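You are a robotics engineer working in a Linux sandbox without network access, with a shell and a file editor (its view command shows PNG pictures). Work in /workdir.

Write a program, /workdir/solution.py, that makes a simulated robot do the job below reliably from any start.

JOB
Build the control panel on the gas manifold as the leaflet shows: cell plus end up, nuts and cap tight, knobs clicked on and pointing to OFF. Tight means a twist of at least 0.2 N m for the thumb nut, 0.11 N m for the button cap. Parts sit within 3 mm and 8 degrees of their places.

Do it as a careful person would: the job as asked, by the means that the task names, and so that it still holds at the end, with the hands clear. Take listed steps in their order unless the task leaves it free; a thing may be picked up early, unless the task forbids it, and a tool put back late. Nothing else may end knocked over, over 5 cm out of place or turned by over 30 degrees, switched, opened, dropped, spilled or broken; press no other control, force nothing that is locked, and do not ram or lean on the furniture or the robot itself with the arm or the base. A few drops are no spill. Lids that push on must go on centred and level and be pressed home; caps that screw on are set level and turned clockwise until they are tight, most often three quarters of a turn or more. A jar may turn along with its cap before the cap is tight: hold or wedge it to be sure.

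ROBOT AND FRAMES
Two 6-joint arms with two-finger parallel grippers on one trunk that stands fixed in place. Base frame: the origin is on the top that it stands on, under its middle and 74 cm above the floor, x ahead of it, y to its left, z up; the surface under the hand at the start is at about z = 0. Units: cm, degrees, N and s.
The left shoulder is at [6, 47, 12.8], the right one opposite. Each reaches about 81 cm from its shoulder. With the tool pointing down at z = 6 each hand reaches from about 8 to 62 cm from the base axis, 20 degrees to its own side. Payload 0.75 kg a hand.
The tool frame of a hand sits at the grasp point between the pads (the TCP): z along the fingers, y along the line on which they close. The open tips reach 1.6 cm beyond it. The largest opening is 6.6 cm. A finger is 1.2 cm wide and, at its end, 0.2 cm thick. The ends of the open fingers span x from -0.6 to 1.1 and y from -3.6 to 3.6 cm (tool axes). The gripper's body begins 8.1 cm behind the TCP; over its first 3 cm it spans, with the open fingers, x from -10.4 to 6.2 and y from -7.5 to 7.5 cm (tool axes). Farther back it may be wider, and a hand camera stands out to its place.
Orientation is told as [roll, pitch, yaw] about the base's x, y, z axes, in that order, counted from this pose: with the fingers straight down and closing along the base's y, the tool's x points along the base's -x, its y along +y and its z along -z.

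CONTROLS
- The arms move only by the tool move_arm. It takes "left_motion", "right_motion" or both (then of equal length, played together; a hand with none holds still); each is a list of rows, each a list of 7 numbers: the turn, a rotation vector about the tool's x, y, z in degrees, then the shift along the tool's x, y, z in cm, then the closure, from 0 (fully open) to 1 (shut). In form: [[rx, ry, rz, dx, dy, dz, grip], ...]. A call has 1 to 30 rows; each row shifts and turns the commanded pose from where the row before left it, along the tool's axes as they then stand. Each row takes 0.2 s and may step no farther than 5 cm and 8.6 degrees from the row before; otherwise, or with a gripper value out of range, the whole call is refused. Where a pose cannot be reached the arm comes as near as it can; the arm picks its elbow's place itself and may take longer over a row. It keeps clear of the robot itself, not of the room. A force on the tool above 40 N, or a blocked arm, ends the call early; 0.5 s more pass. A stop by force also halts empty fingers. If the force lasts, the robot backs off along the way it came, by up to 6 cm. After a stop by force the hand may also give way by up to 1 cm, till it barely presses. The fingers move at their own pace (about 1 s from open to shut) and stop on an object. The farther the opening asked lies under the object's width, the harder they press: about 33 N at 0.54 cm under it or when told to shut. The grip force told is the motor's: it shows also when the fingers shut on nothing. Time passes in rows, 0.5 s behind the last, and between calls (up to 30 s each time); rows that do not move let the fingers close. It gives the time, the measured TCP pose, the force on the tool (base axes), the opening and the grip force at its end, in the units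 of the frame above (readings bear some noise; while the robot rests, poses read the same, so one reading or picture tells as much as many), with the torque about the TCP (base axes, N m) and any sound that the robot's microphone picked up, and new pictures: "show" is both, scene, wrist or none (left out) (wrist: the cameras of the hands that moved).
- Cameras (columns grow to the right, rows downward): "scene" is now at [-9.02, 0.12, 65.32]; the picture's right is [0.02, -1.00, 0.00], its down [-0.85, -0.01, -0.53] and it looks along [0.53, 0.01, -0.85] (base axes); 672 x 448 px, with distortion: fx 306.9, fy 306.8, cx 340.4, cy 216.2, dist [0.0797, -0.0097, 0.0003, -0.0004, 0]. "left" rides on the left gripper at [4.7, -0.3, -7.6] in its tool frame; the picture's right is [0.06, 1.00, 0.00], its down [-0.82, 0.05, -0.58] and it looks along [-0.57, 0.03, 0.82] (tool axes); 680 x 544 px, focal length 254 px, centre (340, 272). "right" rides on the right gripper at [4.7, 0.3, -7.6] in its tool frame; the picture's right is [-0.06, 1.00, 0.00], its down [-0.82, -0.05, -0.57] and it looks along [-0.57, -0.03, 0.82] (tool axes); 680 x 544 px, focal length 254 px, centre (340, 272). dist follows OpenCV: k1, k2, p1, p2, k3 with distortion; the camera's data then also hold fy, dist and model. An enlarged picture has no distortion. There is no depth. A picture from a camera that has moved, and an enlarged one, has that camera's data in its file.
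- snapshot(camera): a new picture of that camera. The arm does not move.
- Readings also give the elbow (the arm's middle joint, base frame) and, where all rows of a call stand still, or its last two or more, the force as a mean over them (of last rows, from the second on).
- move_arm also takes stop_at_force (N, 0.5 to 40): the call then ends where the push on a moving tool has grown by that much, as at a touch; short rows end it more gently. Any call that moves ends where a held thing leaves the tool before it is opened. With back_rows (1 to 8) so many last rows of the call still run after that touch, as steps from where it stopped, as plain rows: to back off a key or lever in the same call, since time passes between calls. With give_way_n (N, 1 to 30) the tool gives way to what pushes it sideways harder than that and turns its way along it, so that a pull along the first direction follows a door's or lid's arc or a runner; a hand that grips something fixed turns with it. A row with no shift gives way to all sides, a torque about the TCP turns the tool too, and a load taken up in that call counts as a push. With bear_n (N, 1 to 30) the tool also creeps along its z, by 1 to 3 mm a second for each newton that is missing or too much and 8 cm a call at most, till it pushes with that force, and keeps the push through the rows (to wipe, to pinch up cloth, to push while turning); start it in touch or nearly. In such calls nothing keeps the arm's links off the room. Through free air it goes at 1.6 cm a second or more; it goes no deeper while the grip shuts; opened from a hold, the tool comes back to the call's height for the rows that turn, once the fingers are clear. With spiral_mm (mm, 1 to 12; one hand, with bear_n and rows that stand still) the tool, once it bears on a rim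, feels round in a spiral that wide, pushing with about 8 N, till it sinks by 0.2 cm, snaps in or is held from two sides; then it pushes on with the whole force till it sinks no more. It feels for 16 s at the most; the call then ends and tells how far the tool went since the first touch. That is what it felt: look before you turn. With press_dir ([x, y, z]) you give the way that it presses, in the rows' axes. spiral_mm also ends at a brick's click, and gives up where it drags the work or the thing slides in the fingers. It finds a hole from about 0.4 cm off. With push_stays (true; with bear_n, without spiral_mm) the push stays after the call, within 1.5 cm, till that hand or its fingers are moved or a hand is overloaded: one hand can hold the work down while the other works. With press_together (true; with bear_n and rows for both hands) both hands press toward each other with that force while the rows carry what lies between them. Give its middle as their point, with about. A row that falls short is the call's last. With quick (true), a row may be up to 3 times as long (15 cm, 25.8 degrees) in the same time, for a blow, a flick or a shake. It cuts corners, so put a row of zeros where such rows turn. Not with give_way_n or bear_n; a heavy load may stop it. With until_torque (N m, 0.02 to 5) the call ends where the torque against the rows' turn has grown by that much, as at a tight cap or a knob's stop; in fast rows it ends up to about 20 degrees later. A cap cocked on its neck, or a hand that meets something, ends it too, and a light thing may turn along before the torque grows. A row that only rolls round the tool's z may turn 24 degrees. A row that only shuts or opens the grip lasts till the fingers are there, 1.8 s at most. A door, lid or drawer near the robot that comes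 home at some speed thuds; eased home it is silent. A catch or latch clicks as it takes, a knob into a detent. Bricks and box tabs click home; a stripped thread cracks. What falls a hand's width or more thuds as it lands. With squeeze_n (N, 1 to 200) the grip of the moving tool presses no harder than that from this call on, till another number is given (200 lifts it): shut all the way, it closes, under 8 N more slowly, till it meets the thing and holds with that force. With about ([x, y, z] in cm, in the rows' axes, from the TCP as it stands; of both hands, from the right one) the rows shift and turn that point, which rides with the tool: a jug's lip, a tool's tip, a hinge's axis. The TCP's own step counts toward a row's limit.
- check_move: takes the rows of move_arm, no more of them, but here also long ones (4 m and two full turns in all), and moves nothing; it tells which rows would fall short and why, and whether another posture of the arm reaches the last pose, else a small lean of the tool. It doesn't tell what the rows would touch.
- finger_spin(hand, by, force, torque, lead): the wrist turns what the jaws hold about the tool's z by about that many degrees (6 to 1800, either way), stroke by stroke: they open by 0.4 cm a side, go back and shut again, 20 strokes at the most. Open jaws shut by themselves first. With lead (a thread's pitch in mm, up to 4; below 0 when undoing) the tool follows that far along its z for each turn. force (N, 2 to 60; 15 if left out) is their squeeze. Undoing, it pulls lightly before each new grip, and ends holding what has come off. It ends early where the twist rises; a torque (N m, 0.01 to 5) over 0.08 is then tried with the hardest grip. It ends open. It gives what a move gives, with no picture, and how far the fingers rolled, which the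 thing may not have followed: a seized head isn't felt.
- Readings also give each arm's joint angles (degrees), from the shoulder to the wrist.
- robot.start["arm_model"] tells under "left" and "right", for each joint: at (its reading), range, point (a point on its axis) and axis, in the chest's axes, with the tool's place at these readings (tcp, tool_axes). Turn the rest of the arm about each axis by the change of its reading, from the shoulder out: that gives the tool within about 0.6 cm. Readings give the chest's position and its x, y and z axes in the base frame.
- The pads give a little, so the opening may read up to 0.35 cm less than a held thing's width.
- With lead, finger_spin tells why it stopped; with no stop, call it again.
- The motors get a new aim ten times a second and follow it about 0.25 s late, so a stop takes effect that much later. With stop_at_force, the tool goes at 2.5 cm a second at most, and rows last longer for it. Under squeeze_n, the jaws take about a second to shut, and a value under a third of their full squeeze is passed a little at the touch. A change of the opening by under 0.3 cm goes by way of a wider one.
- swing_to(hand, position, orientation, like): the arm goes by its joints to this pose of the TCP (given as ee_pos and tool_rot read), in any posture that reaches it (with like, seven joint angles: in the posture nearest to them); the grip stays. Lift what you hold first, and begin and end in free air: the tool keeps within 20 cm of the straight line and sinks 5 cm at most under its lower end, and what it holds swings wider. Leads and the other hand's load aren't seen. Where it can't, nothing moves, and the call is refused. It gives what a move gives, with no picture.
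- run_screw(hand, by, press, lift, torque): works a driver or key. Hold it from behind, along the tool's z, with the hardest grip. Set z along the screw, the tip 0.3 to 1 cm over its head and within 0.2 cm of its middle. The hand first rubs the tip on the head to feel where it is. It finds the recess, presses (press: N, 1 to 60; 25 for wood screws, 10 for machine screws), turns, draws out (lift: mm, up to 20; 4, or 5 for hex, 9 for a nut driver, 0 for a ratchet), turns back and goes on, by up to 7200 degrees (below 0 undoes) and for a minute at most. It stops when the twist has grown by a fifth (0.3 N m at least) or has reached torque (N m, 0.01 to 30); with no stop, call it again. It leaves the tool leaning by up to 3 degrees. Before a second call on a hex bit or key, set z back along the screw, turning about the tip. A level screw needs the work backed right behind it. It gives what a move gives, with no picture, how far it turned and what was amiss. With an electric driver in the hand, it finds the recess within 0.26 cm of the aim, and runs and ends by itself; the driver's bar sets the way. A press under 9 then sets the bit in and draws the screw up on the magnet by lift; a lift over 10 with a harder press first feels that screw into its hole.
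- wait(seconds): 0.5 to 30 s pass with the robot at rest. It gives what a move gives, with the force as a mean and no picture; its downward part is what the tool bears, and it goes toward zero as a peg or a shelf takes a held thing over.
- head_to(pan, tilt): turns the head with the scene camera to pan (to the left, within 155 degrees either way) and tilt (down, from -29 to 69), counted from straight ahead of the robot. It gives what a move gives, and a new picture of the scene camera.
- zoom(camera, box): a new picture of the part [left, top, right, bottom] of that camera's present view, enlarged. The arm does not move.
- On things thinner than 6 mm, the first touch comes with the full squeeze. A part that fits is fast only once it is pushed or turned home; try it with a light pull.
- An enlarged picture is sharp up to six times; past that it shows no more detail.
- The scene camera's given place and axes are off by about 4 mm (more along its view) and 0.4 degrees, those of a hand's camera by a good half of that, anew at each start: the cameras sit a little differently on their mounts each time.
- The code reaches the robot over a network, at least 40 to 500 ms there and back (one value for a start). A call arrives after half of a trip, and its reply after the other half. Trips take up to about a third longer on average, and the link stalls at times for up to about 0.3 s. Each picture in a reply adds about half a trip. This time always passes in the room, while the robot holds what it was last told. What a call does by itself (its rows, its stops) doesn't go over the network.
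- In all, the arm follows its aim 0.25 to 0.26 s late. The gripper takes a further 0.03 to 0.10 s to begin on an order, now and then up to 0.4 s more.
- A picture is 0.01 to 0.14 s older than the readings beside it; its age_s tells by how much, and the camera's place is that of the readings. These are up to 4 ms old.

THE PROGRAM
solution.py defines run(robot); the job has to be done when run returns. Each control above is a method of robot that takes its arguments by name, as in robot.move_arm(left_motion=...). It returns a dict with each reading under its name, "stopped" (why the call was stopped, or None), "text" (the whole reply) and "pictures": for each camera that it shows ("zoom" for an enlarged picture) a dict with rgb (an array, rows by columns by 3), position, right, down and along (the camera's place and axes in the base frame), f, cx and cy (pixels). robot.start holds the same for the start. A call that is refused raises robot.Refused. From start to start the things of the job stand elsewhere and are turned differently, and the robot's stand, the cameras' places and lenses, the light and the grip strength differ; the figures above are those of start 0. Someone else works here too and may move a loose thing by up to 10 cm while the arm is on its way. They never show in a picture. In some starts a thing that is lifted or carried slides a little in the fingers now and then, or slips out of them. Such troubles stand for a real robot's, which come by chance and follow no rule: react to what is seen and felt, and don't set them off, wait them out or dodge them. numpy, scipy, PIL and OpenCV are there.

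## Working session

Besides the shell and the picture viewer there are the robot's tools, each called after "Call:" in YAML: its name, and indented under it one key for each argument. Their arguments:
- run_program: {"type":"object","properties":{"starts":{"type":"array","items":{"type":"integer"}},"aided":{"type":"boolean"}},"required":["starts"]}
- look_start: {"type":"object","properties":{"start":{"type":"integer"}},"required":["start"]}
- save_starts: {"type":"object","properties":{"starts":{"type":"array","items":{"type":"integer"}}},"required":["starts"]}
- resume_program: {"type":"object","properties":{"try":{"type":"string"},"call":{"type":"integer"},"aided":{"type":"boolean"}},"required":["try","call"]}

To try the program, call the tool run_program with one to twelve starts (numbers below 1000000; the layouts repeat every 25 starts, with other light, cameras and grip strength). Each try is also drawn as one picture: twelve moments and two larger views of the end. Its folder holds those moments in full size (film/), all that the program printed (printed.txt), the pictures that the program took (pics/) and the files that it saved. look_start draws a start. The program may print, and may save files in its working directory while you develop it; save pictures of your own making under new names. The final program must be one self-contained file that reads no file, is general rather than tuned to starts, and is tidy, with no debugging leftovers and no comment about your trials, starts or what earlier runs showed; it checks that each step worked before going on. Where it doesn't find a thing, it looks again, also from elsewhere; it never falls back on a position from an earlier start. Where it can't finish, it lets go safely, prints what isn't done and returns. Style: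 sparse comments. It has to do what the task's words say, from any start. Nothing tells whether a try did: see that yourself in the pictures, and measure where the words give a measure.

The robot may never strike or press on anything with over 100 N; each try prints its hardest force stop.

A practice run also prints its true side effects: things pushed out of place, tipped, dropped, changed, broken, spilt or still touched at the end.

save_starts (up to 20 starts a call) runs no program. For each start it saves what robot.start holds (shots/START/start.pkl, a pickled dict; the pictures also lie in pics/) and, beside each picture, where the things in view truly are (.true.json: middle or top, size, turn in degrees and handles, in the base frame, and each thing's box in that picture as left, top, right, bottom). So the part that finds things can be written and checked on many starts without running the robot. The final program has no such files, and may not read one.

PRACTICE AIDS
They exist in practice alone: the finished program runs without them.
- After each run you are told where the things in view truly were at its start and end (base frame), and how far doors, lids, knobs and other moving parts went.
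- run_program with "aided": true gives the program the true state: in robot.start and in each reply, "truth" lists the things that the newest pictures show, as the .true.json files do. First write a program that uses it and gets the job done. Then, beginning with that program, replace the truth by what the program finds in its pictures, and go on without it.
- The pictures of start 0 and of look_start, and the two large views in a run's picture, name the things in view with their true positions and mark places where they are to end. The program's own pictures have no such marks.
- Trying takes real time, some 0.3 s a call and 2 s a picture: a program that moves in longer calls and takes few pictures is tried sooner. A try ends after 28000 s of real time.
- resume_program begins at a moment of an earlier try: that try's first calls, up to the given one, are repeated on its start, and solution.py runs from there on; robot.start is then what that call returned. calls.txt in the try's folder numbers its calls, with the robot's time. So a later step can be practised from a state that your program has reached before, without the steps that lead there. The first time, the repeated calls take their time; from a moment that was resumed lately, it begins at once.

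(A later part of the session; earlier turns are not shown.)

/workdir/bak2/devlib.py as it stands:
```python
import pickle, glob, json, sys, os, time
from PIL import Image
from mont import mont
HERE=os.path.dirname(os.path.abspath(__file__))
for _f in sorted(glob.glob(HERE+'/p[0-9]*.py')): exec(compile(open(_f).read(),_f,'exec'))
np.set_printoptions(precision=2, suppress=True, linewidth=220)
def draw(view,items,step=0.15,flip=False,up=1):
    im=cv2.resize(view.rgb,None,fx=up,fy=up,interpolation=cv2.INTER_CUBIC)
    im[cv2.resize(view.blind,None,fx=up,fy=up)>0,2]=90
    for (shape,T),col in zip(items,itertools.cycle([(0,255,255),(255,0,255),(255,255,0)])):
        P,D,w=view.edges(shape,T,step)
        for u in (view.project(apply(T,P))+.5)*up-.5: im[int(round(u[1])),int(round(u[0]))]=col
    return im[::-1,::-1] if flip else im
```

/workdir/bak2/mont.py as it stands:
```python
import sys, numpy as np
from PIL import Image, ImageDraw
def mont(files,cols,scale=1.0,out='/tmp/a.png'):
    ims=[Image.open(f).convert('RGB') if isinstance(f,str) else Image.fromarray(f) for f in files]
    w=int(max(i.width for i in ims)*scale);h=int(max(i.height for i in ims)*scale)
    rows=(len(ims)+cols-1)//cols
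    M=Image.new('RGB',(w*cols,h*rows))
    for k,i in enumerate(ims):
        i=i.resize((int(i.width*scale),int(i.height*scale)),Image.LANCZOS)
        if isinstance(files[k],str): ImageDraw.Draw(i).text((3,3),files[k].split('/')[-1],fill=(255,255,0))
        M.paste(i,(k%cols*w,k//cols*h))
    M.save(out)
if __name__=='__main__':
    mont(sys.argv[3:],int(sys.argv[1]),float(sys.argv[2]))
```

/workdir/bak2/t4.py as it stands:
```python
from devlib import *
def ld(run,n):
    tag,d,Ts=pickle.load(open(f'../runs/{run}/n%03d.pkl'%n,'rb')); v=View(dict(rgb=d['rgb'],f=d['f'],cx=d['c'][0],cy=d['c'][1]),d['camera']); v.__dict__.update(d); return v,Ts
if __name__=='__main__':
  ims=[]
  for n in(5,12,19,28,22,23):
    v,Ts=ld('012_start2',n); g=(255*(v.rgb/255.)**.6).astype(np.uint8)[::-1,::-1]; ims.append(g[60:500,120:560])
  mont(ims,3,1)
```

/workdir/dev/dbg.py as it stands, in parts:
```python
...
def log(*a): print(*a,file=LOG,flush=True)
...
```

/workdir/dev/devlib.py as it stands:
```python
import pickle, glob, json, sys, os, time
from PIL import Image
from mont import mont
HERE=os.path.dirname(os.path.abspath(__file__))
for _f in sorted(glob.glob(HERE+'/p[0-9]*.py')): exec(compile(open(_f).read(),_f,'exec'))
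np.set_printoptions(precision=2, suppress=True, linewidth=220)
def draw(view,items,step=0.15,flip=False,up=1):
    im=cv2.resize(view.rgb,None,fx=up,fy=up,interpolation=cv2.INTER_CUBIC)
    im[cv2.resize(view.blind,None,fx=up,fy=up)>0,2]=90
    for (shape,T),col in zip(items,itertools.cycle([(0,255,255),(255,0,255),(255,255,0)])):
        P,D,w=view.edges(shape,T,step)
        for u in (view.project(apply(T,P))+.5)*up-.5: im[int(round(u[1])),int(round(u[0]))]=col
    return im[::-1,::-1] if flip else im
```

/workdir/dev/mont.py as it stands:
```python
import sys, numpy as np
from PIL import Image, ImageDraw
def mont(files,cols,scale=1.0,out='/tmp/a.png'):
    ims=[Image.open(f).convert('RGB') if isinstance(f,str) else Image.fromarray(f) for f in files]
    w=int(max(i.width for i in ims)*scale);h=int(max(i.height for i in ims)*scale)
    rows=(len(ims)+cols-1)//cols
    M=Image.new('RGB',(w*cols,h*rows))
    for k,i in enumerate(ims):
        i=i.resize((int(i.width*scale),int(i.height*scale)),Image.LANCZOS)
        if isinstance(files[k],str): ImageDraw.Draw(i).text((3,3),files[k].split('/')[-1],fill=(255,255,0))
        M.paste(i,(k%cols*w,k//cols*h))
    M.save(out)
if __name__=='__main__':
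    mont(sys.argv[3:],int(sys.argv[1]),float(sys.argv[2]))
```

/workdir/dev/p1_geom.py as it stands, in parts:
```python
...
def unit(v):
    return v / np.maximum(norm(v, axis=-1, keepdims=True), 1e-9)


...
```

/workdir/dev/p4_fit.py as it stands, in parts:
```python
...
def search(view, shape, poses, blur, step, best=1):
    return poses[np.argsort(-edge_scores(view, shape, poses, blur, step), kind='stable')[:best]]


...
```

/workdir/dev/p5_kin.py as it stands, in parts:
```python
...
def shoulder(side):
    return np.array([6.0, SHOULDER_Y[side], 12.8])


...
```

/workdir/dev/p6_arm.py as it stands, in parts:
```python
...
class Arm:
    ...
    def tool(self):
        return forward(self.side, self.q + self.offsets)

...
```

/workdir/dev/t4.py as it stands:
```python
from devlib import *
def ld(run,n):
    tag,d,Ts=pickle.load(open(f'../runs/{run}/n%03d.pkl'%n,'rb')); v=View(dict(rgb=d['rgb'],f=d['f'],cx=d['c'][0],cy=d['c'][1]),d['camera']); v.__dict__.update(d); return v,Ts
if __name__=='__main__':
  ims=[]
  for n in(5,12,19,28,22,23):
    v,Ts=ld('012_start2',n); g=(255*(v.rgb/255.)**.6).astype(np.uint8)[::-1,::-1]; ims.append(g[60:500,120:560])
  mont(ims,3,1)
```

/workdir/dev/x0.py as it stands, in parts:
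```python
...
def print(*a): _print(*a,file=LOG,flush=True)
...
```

```bash
cd /workdir/dev; ls ../runs/029_start41/ | grep -v "^n[0-9]\|^ck_"; for s in 41 26 39 40 61; do echo == $s; grep -v "  step " ../runs/029_start$s/log.txt | grep -v -E "^ck|LOOSE|#[0-9]+ scene" | awk '!/locate/ || !s[$1]++' | grep -B4 TROUBLE | cut -c1-140; done
```

```text
calls.txt
film
film.png
log.txt
pics
printed.txt
solution.py
== 41
 121.5 #001 look valve 1.74 [-0.13  0.12 -0.16 -0.    0.    0.01]
 126.4 #002 look valve 1.72 [-0.05 -0.03 -0.01  0.    0.   -0.32]
 130.0     grip [0.16 0.02 0.04] 0.59 32.6 [2.5 1.5 5.2]
 131.6 #003 hand 0.38 [ 0.01  0.04  0.08 -0.39  3.1  -1.21] 0.56
 131.6     TROUBLE the valve does not sit well in the hand
 137.7 #004 hand 0.39 [ 0.01  0.04  0.12 -0.22  3.4  -0.86] 0.56
 143.9     lowered [ 0.1   0.06 -0.02  0.33 -0.32  0.11] [-0.1  0.7  9.3] 3 0
 151.9 #005 look valve 1.12 [ 0.69 -1.32  0.09  0.   -0.   77.89]
 151.9     TROUBLE setting down the valve did not stay where it was put
--
 444.8 #045 look valve 0.95 [-0.29 -0.21  0.02 -0.    0.    5.33]
 449.0 #046 look valve 0.96 [-0.16 -0.04  0.28 -0.    0.    3.56]
 452.5     grip [ 0.02 -0.03  0.  ] 0.66 33.4 [-0.8  1.   4.5]
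 454.0 #047 hand 0.47 [-0.11 -0.    0.24  0.58  4.93  0.89] 0.66
 454.0     TROUBLE the valve does not sit well in the hand
--
1501.8     lowered [ 0.23 -0.49  1.26 -2.29 -1.26 -0.24] [-1.8  2.  12.7] 16 5
1501.8 #160 hand 0.94 [ 0.02 -0.   -0.01  0.9   0.81  1.03] 3.4
1501.8     inserted knob [ 0.22 -0.47  1.26 -1.59 -0.95 -1.63] []
1511.6     relaxed inf [ 0.16 -0.29  1.3  -0.69 -0.49 -1.46] [ 0.  -0.6  7.4]
1513.2     TROUBLE the knob does not go in
--
1757.7     lowered [ 0.36 -0.49  1.28 -1.56 -2.65  0.  ] [-0.1  1.3 19.7] 7 0
1757.7 #190 hand 0.89 [ 0.01  0.   -0.   -0.04  0.35 -0.06] 3.43
1757.7     inserted knob [ 0.35 -0.48  1.28 -1.31 -2.42  0.08] []
1767.7     relaxed inf [ 0.22 -0.27  1.29 -0.38 -1.8   0.26] [-1.9  2.2  4.4]
1769.2     TROUBLE the knob does not go in
== 26
1476.2     lowered [ 0.28 -0.31  1.14 -1.07 -1.62 -0.09] [-1.3  3.7 20.2] 5 0
1476.2 #150 hand 0.86 [-0.01 -0.02 -0.08  0.79 -0.83  0.22] 3.64
1476.2     inserted knob [ 0.25 -0.3   1.22 -1.08 -0.48 -0.35] []
1488.0     relaxed 1.22 [-0.03 -0.1   1.21 -0.35  0.2  -0.3 ] [-0.8  2.2  2.8]
1489.7     TROUBLE the knob does not go in
== 39
 427.1 #055 hand 1.0 [ 0.09 -0.    0.28 -0.22  5.17  0.16] 2.32
 427.1 #056 site 0.85 [-0.14 -0.11 -0.05 -0.17 -0.1  -0.  ]
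 431.2 #057 hand 1.0 [-0.03  0.    0.05 -0.14  0.19  0.11] 2.32
 431.2     hover [-0.09  0.05  0.15  0.41  0.15  0.38] [-0.9 -0.4  1.1]
 432.4     TROUBLE the thumb nut has slid in the hand
--
 652.1 #074 look thumb nut 1.9 [-0.04  0.05 -0.02  0.    0.   -0.01]
 658.8     PLAN thumb nut left [21.86  0.07  0.83] 1.0 -> None cost 0.1 width 2.5 lean 0
 664.8 #075 look thumb nut 1.9 [ 0.12 -0.04  0.33 -0.    0.   -0.  ]
 668.4 #076 look thumb nut 0.0 [ 0.3   0.39  0.02  0.   -0.    0.  ]
 668.4     TROUBLE the thumb nut is not where it was
--
 842.8 #088 look dial ring 1.65 [-0.    0.02  0.05 -0.   -0.   -0.  ]
 846.9     grip [-0.03 -0.15 -0.08] 4.62 22.9 [0.  0.6 1.9]
 848.3 #089 hand 0.92 [ 0.01 -0.01  0.   -0.01 -0.12 -0.01] 4.62
       call 572 move_arm {} {'stopped': 'stopped in row 11 (left hand): the held thing left the tool; the commanded pose is now the measured
 851.2     TROUBLE stopped in row 11 (left hand): the held thing left the tool; the commanded pose is now the measured one
--
1206.1     lowered [ 0.24 -0.31  1.25 -1.1  -1.36 -0.  ] [-1.   1.3 19.4] 4 0
1206.1 #153 hand 0.87 [ 0.    0.    0.01 -0.17  0.39 -0.25] 3.43
1206.1     inserted knob [ 0.24 -0.31  1.24 -0.94 -1.75  0.26] []
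1214.3     relaxed 1.24 [ 0.12 -0.17  1.25 -0.46 -1.51  0.25] [-1.7  2.4  3.4]
1215.7     TROUBLE the knob does not go in
== 40
 211.5     grip [ 0.19 -0.01 -0.05] 2.33 29.4 [-0.8 -0.3  4.3]
 213.3 #013 hand 0.87 [-0.05 -0.01  0.   -0.17 -0.22  0.33] 2.33
 230.3 #014 hand 0.88 [-0.01  0.01  0.   -0.02  0.09 -0.21] 2.33
 230.3 #015 site 0.23 [ 0.29  0.31  0.1  -0.    0.01 -0.33]
 230.3     TROUBLE the manifold does not look as it should
== 61
1102.0 #128 fitted knob 0.91 [-0.12  0.02  0.07  0.37 -0.81  0.5 ]
1102.0     PLAN knob left [25.6  46.41  1.3 ] 1.0 -> None cost 0.1 width 3.5 lean 0
1107.8 #129 look knob 1.72 [-0.05 -0.01 -0.03 -0.   -0.   -0.28]
1111.4 #130 look knob 0.0 [ 0.4   0.35 -0.04  0.    0.   -1.18]
1111.4     TROUBLE the knob is not where it was
--
1367.1 #166 site 0.79 [-0.05  0.11 -0.15  0.14  0.15 -0.13]
1367.1 #167 fitted knob 0.91 [-0.04 -0.04  0.    0.24 -0.59 16.9 ]
1371.6 #168 site 0.65 [-0.07  0.04 -0.13 -0.01  0.42  0.12]
1371.6 #169 fitted knob 0.91 [-0.01 -0.08 -0.    0.06 -1.01 15.15]
1371.6     TROUBLE the knob is not in its place
```

```bash
cd /workdir/dev; awk '{t=$1+0; if(t>0) on=(t>=1395 && t<=1490); if(on) print}' ../runs/029_start26/log.txt | grep -v "^ck\|LOOSE" | cut -c1-125 | head -75
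```

```text
1395.2        step [ 0.04 -0.13  1.28 -0.09 -0.5   0.1 ] [-1.6  1.5 15.7] False
1396.5        step [ 0.09 -0.22  1.21 -0.37 -0.65  0.09] [-0.8  1.4 17.9] False
1397.8        step [ 0.14 -0.27  1.18 -0.58 -0.87  0.08] [-0.2  2.9 17.7] False
1399.1        step [ 0.18 -0.32  1.13 -0.79 -0.94  0.07] [-0.8  0.6 19.4] False
1399.1     lowered [ 0.18 -0.32  1.13 -0.79 -0.94  0.07] [-0.8  0.6 19.4] 4 0
1399.1 #140 hand 0.93 [-0.01 -0.06 -0.06  3.19  1.08 -2.09] 3.6
1399.1     inserted knob [ 0.13 -0.28  1.2   2.08  0.68  2.28] []
1409.8     relaxed 1.2 [-0.03 -0.07  1.19  2.65  1.1   2.3 ] [-0.9  1.1  2.4]
1415.2 #141 hand 0.85 [-0.01 -0.   -0.05 -0.18 -2.44  2.72] 3.6
1415.2 #142 site 0.55 [-0.01  0.    0.06  0.02  0.02 -0.07]
1421.8 #143 hand 0.89 [-0.   -0.    0.01  0.    0.17 -0.11] 3.6
1421.8     hover [-0.1  -0.05  0.03  0.04  0.27 -0.28] [ 0.7 -1.5  0.8]
1425.1        step [-0.03  0.01  1.56  0.23  0.15 -0.19] [-1.2  2.2 -1.1] False
1426.5        step [ 0.08 -0.11  1.54 -0.11 -0.07 -0.21] [ 0.5 -0.1  0.2] False
1427.8        step [ 0.01 -0.03  1.43  0.1   0.01  0.  ] [-0.7 -1.3  0.3] True
1429.1        step [-0.    0.05  1.31  0.17  0.08  0.01] [-1.2  0.8  4.2] False
1430.4        step [ 0.05  0.01  1.3   0.03 -0.06 -0.  ] [-1.4  1.5  9.5] False
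1431.7        step [ 0.11 -0.06  1.3  -0.11 -0.2  -0.01] [-2.5  1.2 15.5] False
1431.7     lowered [ 0.11 -0.06  1.3  -0.11 -0.2  -0.01] [-2.5  1.2 15.5] 6 1
1431.7 #144 hand 0.9 [ 0.   -0.    0.04  0.79  1.96 -2.95] 3.6
1433.6        step [ 0.18 -0.11  1.24  1.29 -1.26  3.06] [-0.6 -0.3 16.6] False
1435.0        step [ 0.2  -0.16  1.23  1.22 -1.33  3.06] [-1.6  1.3 17.3] False
1436.3        step [ 0.25 -0.19  1.22  1.01 -1.54  3.05] [-1.2  1.  19.3] False
1436.3     lowered [ 0.25 -0.19  1.22  1.01 -1.54  3.05] [-1.2  1.  19.3] 3 0
1436.3 #145 hand 0.91 [-0.02 -0.    0.   -0.06 -0.34 -0.39] 3.6
1436.3     inserted knob [ 0.24 -0.2   1.21  0.69 -1.35  3.41] []
1444.9     relaxed 1.21 [ 0.21 -0.08  1.21  1.04 -1.14  3.43] [-1.3  0.9  3.3]
1450.0 #146 hand 0.95 [-0.02 -0.   -0.01  0.23 -0.84  0.2 ] 3.6
1450.0 #147 site 0.57 [-0.01  0.    0.06 -0.    0.01 -0.07]
1456.7 #148 hand 0.91 [ 0.    0.    0.01 -0.13  0.36 -0.26] 3.6
1456.7     hover [-0.03 -0.05 -0.11 -0.26  0.42 -0.35] [ 0.8 -0.8  1.1]
1458.7        step [-0.03 -0.01  1.92  0.26 -0.28  0.06] [ 0.1 -0.1  2.1] False
1460.0        step [ 0.   -0.07  1.67  0.26 -0.28  0.06] [0.  0.7 0.7] False
1461.3        step [-0.13  0.08  1.43  0.56 -0.01 -0.02] [ 1.5 -0.9  0.2] True
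1462.6        step [-0.14  0.11  1.4   0.63 -0.08 -0.02] [-1.2  1.   0.8] True
1463.9        step [ 0.08  0.04  1.39  0.46 -0.64 -0.04] [ 0.5  0.3 -0.7] True
1465.2        step [ 0.08  0.03  1.37  0.46 -0.64 -0.04] [ 0.3 -0.2  1.2] True
1466.5        step [ 0.04  0.01  1.33  0.4  -0.57  0.06] [0.1 0.4 0.8] True
1467.8        step [ 0.07 -0.06  1.22  0.18 -0.63  0.06] [-0.3 -0.1  7.1] False
1469.0        step [ 0.11 -0.12  1.22 -0.04 -0.84 -0.06] [-0.6 -0.1 13.1] False
1469.0     lowered [ 0.11 -0.12  1.22 -0.04 -0.84 -0.06] [-0.6 -0.1 13.1] 9 5
1469.0 #149 hand 0.89 [ 0.01 -0.   -0.01  0.01 -0.03  0.08] 3.6
1471.0        step [ 0.15 -0.16  1.22 -0.2  -0.95 -0.15] [-0.7  0.7 13.3] False
1472.3        step [ 0.18 -0.2   1.22 -0.34 -1.08 -0.16] [-1.7  2.3 16.1] False
1473.6        step [ 0.21 -0.24  1.21 -0.77 -1.35 -0.08] [-0.9  1.8 17.2] False
1474.9        step [ 0.22 -0.26  1.2  -0.85 -1.42 -0.08] [-1.1  4.1 17.7] False
1476.2        step [ 0.28 -0.31  1.14 -1.07 -1.62 -0.09] [-1.3  3.7 20.2] False
1476.2     lowered [ 0.28 -0.31  1.14 -1.07 -1.62 -0.09] [-1.3  3.7 20.2] 5 0
1476.2 #150 hand 0.86 [-0.01 -0.02 -0.08  0.79 -0.83  0.22] 3.64
1476.2     inserted knob [ 0.25 -0.3   1.22 -1.08 -0.48 -0.35] []
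1488.0     relaxed 1.22 [-0.03 -0.1   1.21 -0.35  0.2  -0.3 ] [-0.8  2.2  2.8]
1489.7     TROUBLE the knob does not go in
```

```bash
cd /workdir/dev; cat > t30.py <<'EOF'
from t4 import *
import re,sys
def vec(s): return np.array([float(x) for x in s.split()])
for d in sorted(glob.glob('../runs/%s_start*'%sys.argv[1])):
    run=d.split('/')[-1]; L=open(d+'/log.txt').read().split('\n'); on=False
    for i,l in enumerate(L):
        if ' PLAN ' in l: on='PLAN knob' in l; side='left' if ' left ' in l else 'right'; lean=l.split()[-1]
        if on and ' hover ' in l:
            n=int(re.search(r'#(\d+)',L[i-1])[1]); v,(load,)=ld(run,n)
            steps=[]
            for x in L[i+1:]:
                if ' step ' in x: steps.append([vec(a) for a in re.findall(r'\[(.*?)\]',x)])
                if 'lowered' in x: break
            res=[x for x in L[i+1:] if 'inserted' in x][0]
            ok='snap' in res
            pre=[s for s in steps if s[0][2]>1.3]
            m=pre[-1][0] if pre else steps[0][0]
            R=v.tool[:3,:3]; rad=unit((v.tool[:3,3]-shoulder(side))*(1,1,0))
            print(run[9:],'OK' if ok else '--',side[0],'y %.0f'%v.tool[1,3],'q',v.q.round().astype(int)[[1,2,4,5]],'lean',lean,'at entry',m[:3],'radial %.2f'%(m[:3]@rad),'tilt',m[3:].round(1),'n',len(steps))
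EOF
python3 t30.py 029
```

```text
26 OK l y 5 q [46 50 85 36] lean 0 at entry [ 0.02 -0.09  1.49] radial 0.09 tilt [-0.1  0.5 -0.1] n 13
26 OK l y 18 q [ 25  84  72 -87] lean 0 at entry [-0.03 -0.03  1.41] radial -0.00 tilt [ 0. -0. -0.] n 10
26 -- l y 11 q [34 70 77 81] lean 0 at entry [-0.   -0.01  1.38] radial 0.01 tilt [ 0.1 -0.3  0.4] n 6
26 -- l y 11 q [32 73 72 80] lean 0 at entry [-0.    0.05  1.31] radial -0.04 tilt [0.2 0.1 0. ] n 6
26 -- l y 11 q [31 74 71 83] lean 0 at entry [0.04 0.01 1.33] radial 0.02 tilt [ 0.4 -0.6  0.1] n 9
26 OK l y 11 q [34 70 77 40] lean 0 at entry [-0.1   0.15  1.38] radial -0.18 tilt [0.3 0.7 0.1] n 13
26 OK l y -2 q [53 38 82 18] lean 8 at entry [-0.17  0.13  1.51] radial -0.20 tilt [-0.4  0.5 -0. ] n 18
37 OK l y 19 q [ 24  85  71 -72] lean 0 at entry [-0.01  0.03  1.39] radial -0.03 tilt [0.1 0.1 0.1] n 10
37 OK l y 12 q [33 71 75 -5] lean 0 at entry [ 0.12 -0.04  1.32] radial 0.11 tilt [ 0.3 -0.   0.1] n 16
37 OK l y 5 q [43 54 81 79] lean 0 at entry [ 0.02 -0.02  1.88] radial 0.03 tilt [-0.4  0.1 -0.3] n 11
37 OK l y -1 q [52 38 82 34] lean 7 at entry [-0.02  0.05  1.38] radial -0.05 tilt [-0.2 -0.4 -0.1] n 16
38 OK l y 8 q [ 46  49  86 -17] lean 0 at entry [-0.13  0.01  1.32] radial -0.09 tilt [0.2 0.3 0.1] n 13
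38 OK l y 2 q [52 39 82  9] lean 8 at entry [ 0.12 -0.03  1.52] radial 0.10 tilt [-0.6 -0.3  0.2] n 17
38 OK l y -5 q [53 40 65  5] lean 22 at entry [ 0.02 -0.09  1.56] radial 0.09 tilt [-0.8  0.   0.1] n 12
38 -- r y -12 q [42 57 83 27] lean 0 at entry [0.03 0.11 1.32] radial 0.10 tilt [-0.1 -0.1  0. ] n 8
38 -- r y -12 q [29 79 55 32] lean 0 at entry [-0.04  0.    1.42] radial -0.03 tilt [-0.3 -0.4 -0.2] n 9
38 OK r y -12 q [23 95 35 52] lean 0 at entry [-0.03  0.02  1.34] radial -0.01 tilt [ 0.  -0.1 -0.2] n 16
39 OK l y 19 q [ 25  83  73 -62] lean 0 at entry [ 0.01 -0.03  1.31] radial 0.03 tilt [-0.1  0.2 -0.1] n 10
39 -- l y 5 q [45 52 83 76] lean 0 at entry [ 0.01 -0.12  1.36] radial 0.10 tilt [ 0.1 -0.3  0.1] n 9
39 -- l y 5 q [45 52 83 76] lean 0 at entry [-0.03  0.05  1.41] radial -0.06 tilt [ 0.1 -0.2  0.1] n 8
39 -- l y 5 q [44 52 82 76] lean 0 at entry [-0.17  0.06  1.39] radial -0.15 tilt [ 0.3  0.4 -0.2] n 9
39 OK l y 5 q [45 51 83 31] lean 0 at entry [ 0.07 -0.1   1.31] radial 0.12 tilt [ 0.  -0.4  0.1] n 15
39 OK l y 12 q [34 70 76 18] lean 0 at entry [-0.09  0.08  1.44] radial -0.12 tilt [0.5 0.3 0. ] n 8
39 OK l y -2 q [ 57  30  89 116] lean 8 at entry [-0.04 -0.01  1.65] radial -0.01 tilt [-0.7 -0.1 -0.2] n 18
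40 OK l y 9 q [43 53 82 27] lean 0 at entry [0.02 0.04 1.39] radial -0.02 tilt [-0.2  0.  -0. ] n 10
40 OK r y -11 q [42 56 85 33] lean 0 at entry [0.04 0.12 1.42] radial 0.11 tilt [ 0.  -0.2 -0. ] n 13
40 -- l y 2 q [ 51  40  81 -25] lean 8 at entry [ 0.05 -0.07  1.48] radial 0.09 tilt [-0.2 -0.4  0.2] n 13
40 OK l y 2 q [ 45  53  67 -34] lean 8 at entry [-0.1   0.19  1.33] radial -0.21 tilt [0.2 1.4 0.2] n 11
40 OK r y -5 q [54 35 93 82] lean 0 at entry [0.07 0.08 1.6 ] radial 0.11 tilt [ 0.2 -0.8  0. ] n 19
41 OK l y 13 q [ 39  62  80 -27] lean 0 at entry [-0.01  0.03  1.36] radial -0.03 tilt [ 0.2 -0.1  0.3] n 13
41 -- l y 0 q [49 47 70 23] lean 15 at entry [ 0.2  -0.26  1.32] radial 0.33 tilt [-1.3 -0.3  0. ] n 14
41 -- l y 1 q [40 65 49 27] lean 15 at entry [ 0.15 -0.15  1.4 ] radial 0.21 tilt [-0.7  0.2  0.3] n 12
41 -- l y 1 q [35 79 31 34] lean 15 at entry [ 0.01 -0.23  1.31] radial 0.19 tilt [-1.1 -0.5 -0.5] n 16
41 OK l y 6 q [ 50  43  87 -19] lean 0 at entry [ 0.01 -0.03  1.47] radial 0.03 tilt [-0.  0. -0.] n 13
41 -- l y -0 q [ 56  31  84 -10] lean 7 at entry [ 0.03 -0.03  1.54] radial 0.04 tilt [ 0.1 -0.2  0. ] n 15
41 -- l y -0 q [ 54  37  79 -10] lean 7 at entry [ 0.09 -0.14  1.32] radial 0.17 tilt [-1.1 -1.2  0.2] n 12
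41 -- l y -0 q [ 50  43  74 -11] lean 7 at entry [ 0.06 -0.08  1.31] radial 0.10 tilt [ 0.5 -1.  -0.1] n 10
41 OK r y -6 q [ 47  48  83 -22] lean 0 at entry [-0.01  0.04  1.41] radial 0.02 tilt [ 0.1  0.  -0.3] n 13
41 OK l y 0 q [55 36 81 54] lean 15 at entry [-0.16  0.15  1.38] radial -0.22 tilt [ 0.3 -0.4 -0.4] n 18
43 OK l y 14 q [ 37  64  78 -18] lean 0 at entry [-0.07  0.11  1.32] radial -0.13 tilt [-0.4  0.5 -0. ] n 10
43 OK l y 7 q [ 48  44  87 -82] lean 0 at entry [-0.07  0.02  1.41] radial -0.06 tilt [0.2 0.  0. ] n 16
43 OK l y 0 q [56 32 83 18] lean 8 at entry [ 0.1  -0.04  1.41] radial 0.09 tilt [-0.4 -0.   0.2] n 22
43 OK l y -6 q [ 59  29  72 144] lean 22 at entry [ 0.03 -0.08  1.32] radial 0.08 tilt [-0.2 -0.4 -0.2] n 19
44 OK l y 6 q [49 44 88 31] lean 0 at entry [-0.07  0.05  1.39] radial -0.08 tilt [0.1 0.9 0.2] n 13
44 -- l y 13 q [38 63 80 37] lean 0 at entry [-0.09  0.08  1.41] radial -0.12 tilt [0.  0.4 0. ] n 10
44 OK l y 13 q [28 80 58 37] lean 0 at entry [ 0.09 -0.02  1.47] radial 0.08 tilt [ 0.2 -0.5  0.1] n 12
44 -- l y -0 q [ 50  43  75 -21] lean 15 at entry [-0.01 -0.03  1.32] radial 0.02 tilt [ 0.3 -0.2 -0.1] n 10
44 -- l y -0 q [ 39  69  46 -47] lean 15 at entry [-0.09 -0.02  1.38] radial -0.04 tilt [ 0.1 -0.2  0. ] n 13
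44 OK l y -0 q [ 37  84  36 -89] lean 15 at entry [ 0.03 -0.04  1.4 ] radial 0.05 tilt [ 0.3 -0.4  0. ] n 14
44 -- l y -7 q [ 52  46  58 145] lean 30 at entry [ 0.14 -0.53  1.32] radial 0.52 tilt [-1.8 -0.7 -0.6] n 11
44 OK l y -7 q [ 51  47  57 146] lean 30 at entry [-0.02  0.06  1.51] radial -0.06 tilt [-0.2  0.7  0.2] n 13
50 OK l y 14 q [37 64 78  2] lean 0 at entry [-0.02 -0.03  1.36] radial 0.01 tilt [-0.2  0.4 -0. ] n 10
50 OK l y 7 q [48 46 84 25] lean 0 at entry [-0.02  0.06  1.31] radial -0.06 tilt [-0.1  0.1 -0.2] n 11
50 OK l y 0 q [ 50  43  73 -43] lean 15 at entry [ 0.05 -0.07  1.33] radial 0.09 tilt [-0.2 -0.6  0.3] n 18
50 OK l y -6 q [56 35 64  2] lean 23 at entry [ 0.06 -0.15  1.33] radial 0.16 tilt [-1.  -0.5 -0.1] n 15
53 OK l y 2 q [43 54 82 29] lean 0 at entry [-0.01 -0.04  1.36] radial 0.03 tilt [ 0.   0.4 -0.3] n 14
53 OK l y 9 q [ 33  71  77 -54] lean 0 at entry [-0.07  0.08  1.33] radial -0.11 tilt [0.4 0.1 0.2] n 12
53 OK l y -4 q [53 38 82 12] lean 8 at entry [ 0.1  -0.14  1.56] radial 0.17 tilt [-0.9 -0.2  0.2] n 15
53 OK l y -10 q [  55   41   64 -124] lean 30 at entry [ 0.03 -0.05  1.49] radial 0.06 tilt [ 0.4  0.6 -0.1] n 14
54 OK l y 7 q [48 44 87 12] lean 0 at entry [ 0.01 -0.01  1.33] radial 0.01 tilt [ 0.2  0.  -0.1] n 12
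54 OK l y 14 q [37 65 78 17] lean 0 at entry [-0.01 -0.    1.38] radial -0.01 tilt [-0.2  0.4 -0.1] n 11
54 OK l y 0 q [  50   44   74 -137] lean 15 at entry [ 0.02 -0.04  1.52] radial 0.04 tilt [-0.2  0.1  0. ] n 12
54 OK l y -6 q [59 29 72 23] lean 23 at entry [-0.01  0.02  1.45] radial -0.02 tilt [-0.1  0.2  0.1] n 18
61 -- l y 19 q [ 29  79  79 -52] lean 8 at entry [ 0.1  -0.12  1.38] radial 0.16 tilt [-0.7 -0.2  0.1] n 7
61 OK l y 19 q [ 20  91  62 -72] lean 8 at entry [ 0.02 -0.08  1.32] radial 0.07 tilt [-0.1 -0.5  0. ] n 7
61 OK l y 11 q [43 56 93 36] lean 15 at entry [ 0.01 -0.04  1.58] radial 0.04 tilt [-0.2  0.4 -0.3] n 4
61 OK l y 5 q [ 47  49  86 -52] lean 0 at entry [-0.14  0.13  1.33] radial -0.19 tilt [ 0.6  0.2 -0.1] n 13
61 -- l y -2 q [53 38 81  3] lean 8 at entry [ 0.15 -0.3   1.42] radial 0.33 tilt [-1.8 -1.6 -0. ] n 17
61 -- l y -1 q [ 31  91  16 -72] lean 8 at entry [ 0.07 -0.06  1.66] radial 0.09 tilt [-0.9  0.2  0.1] n 17
```

```bash
cd /workdir/dev; grep -n "hand\|site\|PLAN" ../runs/029_start39/log.txt | awk -F: '{split($2,a," "); if(a[1]>1090 && a[1]<1300) print $2}' | cut -c1-110; python3 -c "
from mont import mont
from PIL import Image
import numpy as np,glob
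fs=['../runs/029_start26/n%03d.jpg'%n for n in (142,143,144)]+['../runs/029_start39/n%03d.jpg'%n for n in (150,151,152)]
mont([np.array(Image.open(f)) for f in fs],3,0.8)"
```

```text
1096.5 #134 site 0.65 [ 0.06 -0.04  0.01 -0.02  0.04  0.03]
1096.5     PLAN knob left [40.4  38.16  1.3 ] 1.0 -> None cost 0.2 width 3.5 lean 0
1109.6 #138 hand 0.91 [-0.07 -0.01 -0.01  0.8  -0.54  0.66] 3.58
1121.0 #139 hand 0.88 [-0.   -0.01  0.08  0.1  -0.17 -0.05] 3.43
1121.0 #140 site 0.81 [ 0.16 -0.04  0.05  0.08 -0.06  0.01]
1126.4 #141 hand 0.88 [ 0.    0.    0.   -0.02  0.2  -0.27] 3.43
1136.5 #142 hand 0.9 [ 0.01 -0.   -0.    0.01  0.21 -0.24] 3.43
1142.9 #143 hand 0.87 [-0.   -0.   -0.    0.06 -0.04  0.11] 3.43
1155.2 #144 hand 0.89 [-0.01  0.   -0.    0.01 -0.5   0.5 ] 3.43
1155.2 #145 site 0.82 [ 0.14 -0.04  0.04  0.06 -0.06  0.01]
1160.5 #146 hand 0.9 [ 0.    0.    0.   -0.02  0.12 -0.19] 3.43
1171.0 #147 hand 0.88 [ 0.01 -0.   -0.   -0.09  0.41 -0.29] 3.43
1174.1 #148 hand 0.85 [ 0.   -0.   -0.   -0.01  0.06  0.  ] 3.43
1186.5 #149 hand 0.89 [-0.01  0.    0.    0.13 -0.37  0.29] 3.43
1186.5 #150 site 0.8 [ 0.14 -0.07  0.03  0.06 -0.08  0.03]
1191.8 #151 hand 0.87 [ 0.    0.    0.   -0.05  0.11 -0.12] 3.43
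1202.0 #152 hand 0.91 [ 0.01 -0.   -0.01 -0.02  0.2  -0.12] 3.43
1206.1 #153 hand 0.87 [ 0.    0.    0.01 -0.17  0.39 -0.25] 3.43
1221.0 #154 hand 0.91 [-0.01 -0.   -0.02 -0.07 -1.34  1.65] 3.43
1242.1     PLAN knob left [21.71 -0.23  1.3 ] 1.0 -> None cost 0.1 width 3.5 lean 0
1262.3 #159 hand 0.89 [ 0.   -0.01  0.05  0.38 -0.45  2.01] 3.43
1267.3 #160 hand 0.89 [ 0.   -0.    0.02 -0.12  0.7  -0.84] 3.43
1267.3 #161 site 0.91 [ 0.16 -0.07  0.05  0.09 -0.12 -0.1 ]
1272.6 #162 hand 0.87 [-0.   -0.   -0.04 -0.03 -1.7   2.2 ] 3.43
1288.6 #163 hand 0.82 [ 0.23 -0.02 -0.15  0.3   4.98 -3.15] 3.43
1297.8 #164 site 0.76 [ 0.14 -0.08  0.04  0.09 -0.01 -0.06]
1297.8     PLAN knob left [42.96 22.27  1.3 ] 1.0 -> None cost 0.1 width 3.5 lean 0
```

View /tmp/a.png

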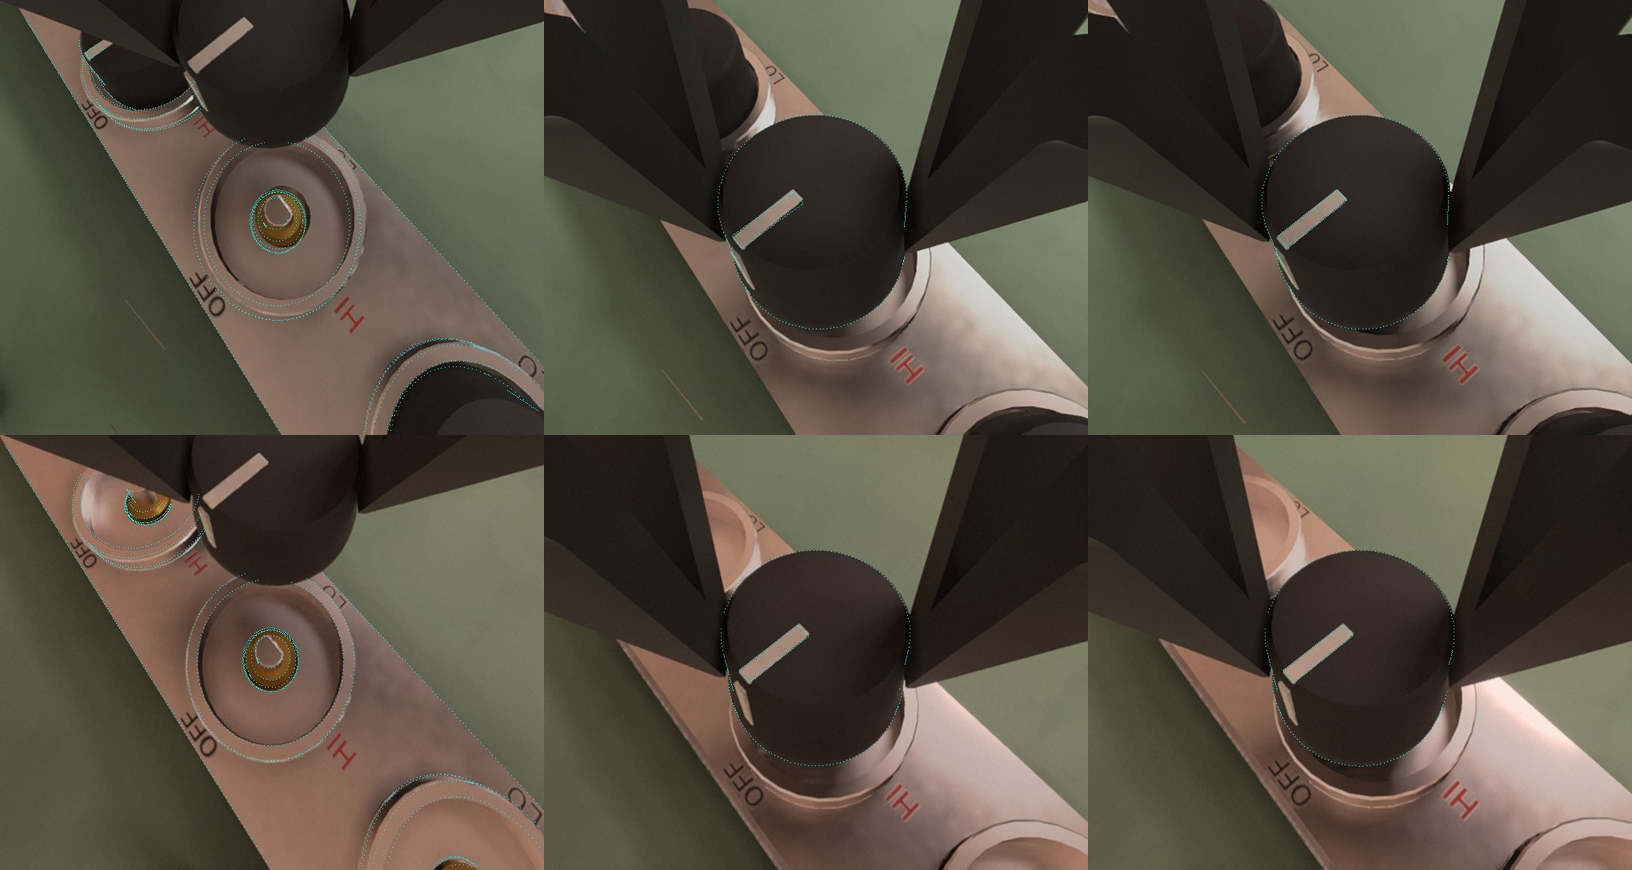

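```bash
cd /workdir/dev; for f in ../runs/0{18,19,20,22,23,24}_*/log.txt; do [ -f $f ] && awk -v f=$(basename $(dirname $f)) '/ PLAN /{on=($3=="knob")} on&&/lowered/{last=$0} on&&/bear_n/{print f, substr(last,1,90); sub(/.*spiral_mm/,""); print "      ",substr($0,1,200); want=1} on&&want&&/inserted/{print "      ",substr($0,1,100); want=0}' $f; done | head -70; grep -n "KNOB" ../bak2/p95_job.py ../bak3/p95_job.py | cut -c1-190
```

```text
020_start0 1650.2     lowered [-0.   -0.06  1.12 -0.23  0.38  0.16] [ 1.3 -0.1 12.5] 5
       ': 3} {'stopped': 'stopped in row 2 (left hand): it sank and bears again, or is held from two sides; the commanded pose is now the measured one', 'the left tool went since the first touch': [0.04, 0.1
       1665.3     inserted knob [ 0.13  0.02 -0.14 -1.18 -0.42  0.16] ['snap']
020_start0 1708.1     lowered [ 0.14  0.04  1.14  0.37 -0.13 -0.43] [ 0.1 -0.5 12.8] 4
       ': 3} {'stopped': 'stopped in row 2 (left hand): it sank and bears again, or is held from two sides; the commanded pose is now the measured one', 'the left tool went since the first touch': [-0.21, 0.
       1719.6     inserted knob [ 0.08  0.01 -0.3  -1.43 -2.07 -0.28] ['snap']
020_start10 1108.5     lowered [ 0.04 -0.08  1.13  0.09 -0.37 -0.22] [ 0.  -1.1 12.7] 4
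       ': 3} {'stopped': 'stopped in row 2 (left hand): it sank and bears again, or is held from two sides; the commanded pose is now the measured one', 'the left tool went since the first touch': [-0.08, 0.
       1112.8     inserted knob [-0.01 -0.13 -0.07 -0.26 -0.21 -0.59] ['snap']
020_start2  907.5     lowered [ 0.01 -0.07  1.21  0.5   0.68  0.21] [ 0.5  1.2 13.4] 3
       ': 3} {'stopped': 'stopped in row 2 (left hand): it sank and bears again, or is held from two sides; the commanded pose is now the measured one', 'the left tool went since the first touch': [-0.23, 0.
        917.0     inserted knob [-0.07  0.07 -0.05 -0.91 -0.81  0.47] ['snap']
020_start2 1001.4     lowered [ 0.26 -0.05  1.27  0.41 -0.16  0.28] [-0.8 -1.  13. ] 4
       ': 3} {'stopped': 'stopped in row 2 (left hand): it sank and bears again, or is held from two sides; the commanded pose is now the measured one', 'the left tool went since the first touch': [-0.43, -0
       1013.4     inserted knob [-0.06 -0.24 -0.13 -1.96 -1.37  0.38] ['snap']
020_start3 1076.7     lowered [ 0.15 -0.06  1.17  0.26  0.22  0.28] [ 0.8 -1.2 13.6] 3
       ': 3} {'stopped': 'stopped in row 2 (left hand): it sank and bears again, or is held from two sides; the commanded pose is now the measured one', 'the left tool went since the first touch': [-0.37, -0
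       1096.0     inserted knob [-0.01 -0.41 -0.19 -3.04 -2.32  0.79] ['snap']
020_start3 1194.5     lowered [ 0.26 -0.2   1.29 -1.86 -1.28 -0.49] [ 0.1 -0.8 12.5] 12
       ': 3} {'stopped': 'stopped in row 2 (left hand): it sank and bears again, or is held from two sides; the commanded pose is now the measured one', 'the left tool went since the first touch': [-0.43, 0.
       1213.9     inserted knob [ 0.06 -0.09 -0.02 -4.66 -3.2  -0.52] ['snap']
020_start5  943.2     lowered [-0.05 -0.01  1.25 -0.27 -0.36 -0.03] [ 0.9 -3.4 13.7] 7
       ': 3} {'the left tool went since the first touch': [0.67, 0.55, -0.04]}
        972.4     inserted knob [ 0.91  0.07  1.23 -6.96 -0.83 -1.97] []
020_start5  994.2     lowered [-0.22  0.31  1.24  0.03  0.14 -0.23] [ 1.5 -3.4 12.7] 9
       ': 3} {'stopped': 'stopped in row 2 (left hand): it sank and bears again, or is held from two sides; the commanded pose is now the measured one', 'the left tool went since the first touch': [0.19, -0.
       1011.9     inserted knob [ 0.04  0.06 -0.06 -1.7  -1.18 -0.78] ['snap']
020_start6 1783.3     lowered [ 0.27  0.15  1.21  0.2  -0.67 -0.34] [ 1.1 -0.1 13.8] 3
       ': 3} {'stopped': 'stopped in row 2 (left hand): it sank and bears again, or is held from two sides; the commanded pose is now the measured one', 'the left tool went since the first touch': [-0.36, 0.
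       1794.8     inserted knob [-0.    0.18 -0.17 -0.24 -1.41  0.28] ['snap']
020_start7 1258.3     lowered [ 0.03 -0.58  0.9  -1.34 -0.54  0.44] [ 1.4 -4.  13.2] 6
       ': 3} {'the left tool went since the first touch': [0.4, -0.4, -0.23], 'stops so far': '1, the hardest at 40 N'}
       1279.5     inserted knob [ 0.41 -1.13  0.53 -1.74  0.12 -0.22] []
020_start7 1583.4     lowered [ 0.3  -0.03  1.22 -0.34 -1.14 -0.06] [ 1.4 -0.7 12.8] 7
       ': 3} {'stopped': 'stopped in row 2 (left hand): it sank and bears again, or is held from two sides; the commanded pose is now the measured one', 'the left tool went since the first touch': [-0.4, -0.
       1598.3     inserted knob [ 0.18 -0.11 -0.15 -1.61 -4.23  0.01] ['snap']
020_start7 1856.2     lowered [ 0.15  0.29  1.14  2.51 -1.29 -0.03] [ 0.7  1.7 13.1] 15
       ': 3} {'stopped': 'stopped in row 2 (right hand): it sank and bears again, or is held from two sides; the commanded pose is now the measured one', 'the right tool went since the first touch': [-0.16, 
       1866.9     inserted knob [ 0.17 -0.05 -0.    2.16 -0.18 -1.46] ['snap']
020_start8 1167.1     lowered [ 0.18  0.08  1.3   0.37 -0.08 -0.01] [ 0.8 -1.1 14.2] 3
       ': 3} {'stopped': 'stopped in row 2 (left hand): it sank and bears again, or is held from two sides; the commanded pose is now the measured one', 'the left tool went since the first touch': [-0.4, 0.0
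       1179.0     inserted knob [-0.    0.07  0.03 -1.3  -3.01 -0.13] ['snap']
020_start9 1798.1     lowered [ 0.01  0.06  1.11  0.09 -0.09  0.2 ] [ 0.8  0.4 13.9] 5
       ': 3} {'stopped': 'stopped in row 2 (right hand): it sank and bears again, or is held from two sides; the commanded pose is now the measured one', 'the right tool went since the first touch': [0.03, -
       1808.7     inserted knob [ 0.19 -0.04 -0.16  0.08 -0.36  0.01] ['snap']
023_start14 1290.6     lowered [ 0.    0.06  1.25  0.41  0.34 -0.1 ] [-2.6  0.6 17.4] 7
       ': 3} {'stopped': 'stopped in row 2 (left hand): it sank and bears again, or is held from two sides; the commanded pose is now the measured one', 'the left tool went since the first touch': [-0.06, 0.
       1299.0     inserted knob [-0.09  0.12  0.05  0.56 -0.25  0.44] ['snap']
023_start15  976.8     lowered [ 0.11 -0.14  1.11 -0.75 -0.58  0.14] [-0.4 -1.  13.2] 8
       ': 3} {'stopped': 'stopped in row 2 (left hand): it sank and bears again, or is held from two sides; the commanded pose is now the measured one', 'the left tool went since the first touch': [-0.15, 0.
        984.9     inserted knob [-0.05 -0.06 -0.15 -0.51 -0.39  0.  ] ['snap']
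023_start17 1409.7     lowered [ 0.86 -1.36  1.2  -5.01 -4.22  0.05] [ 2.8 -5.  13.6] 16
       ': 3} {'the left tool went since the first touch': [0.43, -0.36, -0.41]}
       1438.3     inserted knob [ 1.24 -1.84  0.73  1.8  -4.33 -0.65] []
023_start18 1652.7     lowered [ 0.16 -0.38  1.4  -3.06 -1.75 -0.07] [ 1.2 -1.5 14.7] 19
       ': 3} {'stopped': 'stopped in row 2 (left hand): it sank and bears again, or is held from two sides; the commanded pose is now the measured one', 'the left tool went since the first touch': [-0.51, 0.
       1672.6     inserted knob [-0.18 -0.29  0.14 -4.08 -2.58  0.81] ['snap']
023_start19 1269.1     lowered [-0.01 -0.07  1.18 -0.74 -0.33 -0.27] [-0.7 -1.3 12.3] 9
       ': 3} {'stopped': 'stopped in row 2 (left hand): it sank and bears again, or is held from two sides; the commanded pose is now the measured one', 'the left tool went since the first touch': [0.24, -0.
       1281.1     inserted knob [ 0.24 -0.16 -0.11 -1.27 -0.74 -0.45] ['snap']
023_start6 1202.6     lowered [ 0.34  0.19  1.8  -0.42  0.23  0.3 ] [-6.7 16.  20.1] 0
       ': 3} {'stopped': 'stopped in row 2 (left hand): it sank and bears again, or is held from two sides; the commanded pose is now the measured one', 'the left tool went since the first touch': [-0.41, 0.
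       1225.4     inserted knob [  0.61  -0.15   2.21 -40.68 -22.92   0.81] []
023_start7 1092.9     lowered [ 0.05 -0.3   1.22 -2.23 -1.19 -0.64] [ 2.1 -1.1 12.2] 16
       ': 3} {'the left tool went since the first touch': [0.08, 0.47, -0.42]}
       1116.0     inserted knob [ 0.09  0.11 -0.13 -1.95 -0.76 -1.02] ['snap']
023_start9 1228.2     lowered [ 0.1  -0.18  1.33  0.45  0.06  0.03] [ 0.7 -3.  14.2] 2
       ': 3} {'stopped': 'stopped in row 2 (left hand): it sank and bears again, or is held from two sides; the commanded pose is now the measured one', 'the left tool went since the first touch': [-0.05, 0.
       1239.4     inserted knob [ 0.09 -0.04  0.05  0.81 -0.3   1.16] ['snap']
023_start9 1280.4     lowered [ 0.03 -0.06  1.18 -0.04 -0.31  0.06] [ 1.6 -0.5 12.5] 5
../bak2/p95_job.py:19:         Step(KNOB, [(y, 5.98) for y in SEATS], 1.35, 0.3, 12, 3),
../bak2/p95_job.py:65:            direct = own is step and (thing.upright or thing.kind is not KNOB)
../bak2/p95_job.py:112:        if step.kind is KNOB and not arm.clicked:
../bak2/p95_job.py:182:        for thing in self.loose if step.kind is not KNOB and not step.thread else ():
../bak3/p95_job.py:46:            direct = own is step and (thing.upright or thing.kind is not KNOB)
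../bak3/p95_job.py:101:        if step.kind is KNOB and not arm.clicked:
../bak3/p95_job.py:174:        for thing in self.loose if step.kind is not KNOB and not step.thread else ():
```

```bash
cd /workdir/dev; python3 -c "
from mont import mont
from PIL import Image
import numpy as np,glob
fs=['../runs/029_start40/n%03d.jpg'%n for n in (15,)]+['../runs/029_start41/n%03d.jpg'%n for n in (2,3,5,45,47)]
mont([np.array(Image.open(f)) for f in fs],3,0.75)"; grep -v "  step " ../runs/029_start41/log.txt | grep "PLAN\|TROUBLE\|locate" | awk '!/locate/ || !s[$1]++' | head -22 | cut -c1-165
```

```text
  93.0     PLAN valve right [ 67.45 -23.13   2.6 ] 1.0 -> (array([17.7,  0.7,  0. ]), np.float64(1.0)) cost 10.1 width 0.7 lean 37
 131.6     TROUBLE the valve does not sit well in the hand
 151.9     TROUBLE setting down the valve did not stay where it was put
 192.9 #007 locate valve 1.51 [ 68.57 -24.46   1.84] [-0.56  0.02  0.83] -0.46
 192.9     PLAN valve right [ 45.76 -40.77   2.6 ] 1.0 -> None cost 0.6 width 2.4 lean 0
 202.6     PLAN valve right [ 45.82 -40.58   2.39] 1.0 -> None cost 0.6 width 2.4 lean 0
 255.5     PLAN valve right [ 12.2  -22.87   2.6 ] 1.0 -> None cost 1.2 width 2.4 lean 15
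 322.4     PLAN valve right [ 48.5  -14.68   2.6 ] 1.0 -> (array([17.7,  0.7,  0. ]), np.float64(1.0)) cost 5.6 width 2.4 lean 0
 370.6     PLAN valve left [17.68  0.75  2.28] 1.0 -> None cost 0.5 width 2.4 lean 0
 438.8     PLAN valve right [ 68.57 -24.46   1.84] 0.8 -> (array([17.7,  0.7,  0. ]), np.float64(1.0)) cost 13.4 width 0.7 lean 28
 454.0     TROUBLE the valve does not sit well in the hand
 489.9     PLAN valve right [ 17.59 -21.95   2.6 ] 1.0 -> (array([17.7,  0.7,  0. ]), np.float64(1.0)) cost 5.7 width 3.8 lean 0
 551.7     PLAN valve left [17.73  0.62  2.31] 1.0 -> None cost 0.5 width 2.4 lean 0
 623.0     PLAN fascia right [28.85  3.42  0.9 ] 1.0 -> None cost 0.1 width 6.0 lean 0
 677.1     PLAN thumb nut right [ 19.49 -33.21   0.85] 1.0 -> None cost 0.1 width 2.5 lean 0
 848.8     PLAN thumb nut right [48.02 -7.5   0.85] 1.0 -> (array([21.9, -0.1,  0. ]), np.float64(1.0)) cost 5.2 width 2.5 lean 8
 893.3     PLAN thumb nut left [21.85  0.03  0.81] 1.0 -> None cost 0.1 width 2.5 lean 0
1065.2     PLAN dial ring left [17.37 26.32  0.6 ] 1.0 -> None cost 0.1 width 4.8 lean 0
1124.8     PLAN dial ring left [ 8.28 24.58  0.6 ] 1.0 -> None cost 0.1 width 4.8 lean 0
1178.9     PLAN dial ring left [32.04 40.11  0.6 ] 1.0 -> None cost 0.5 width 4.8 lean 8
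1233.8     PLAN dial ring left [62.67 31.91  0.6 ] 1.0 -> None cost 2.4 width 4.8 lean 30
1292.3     PLAN knob left [50.85 26.69  1.3 ] 1.0 -> None cost 0.1 width 3.5 lean 0
```

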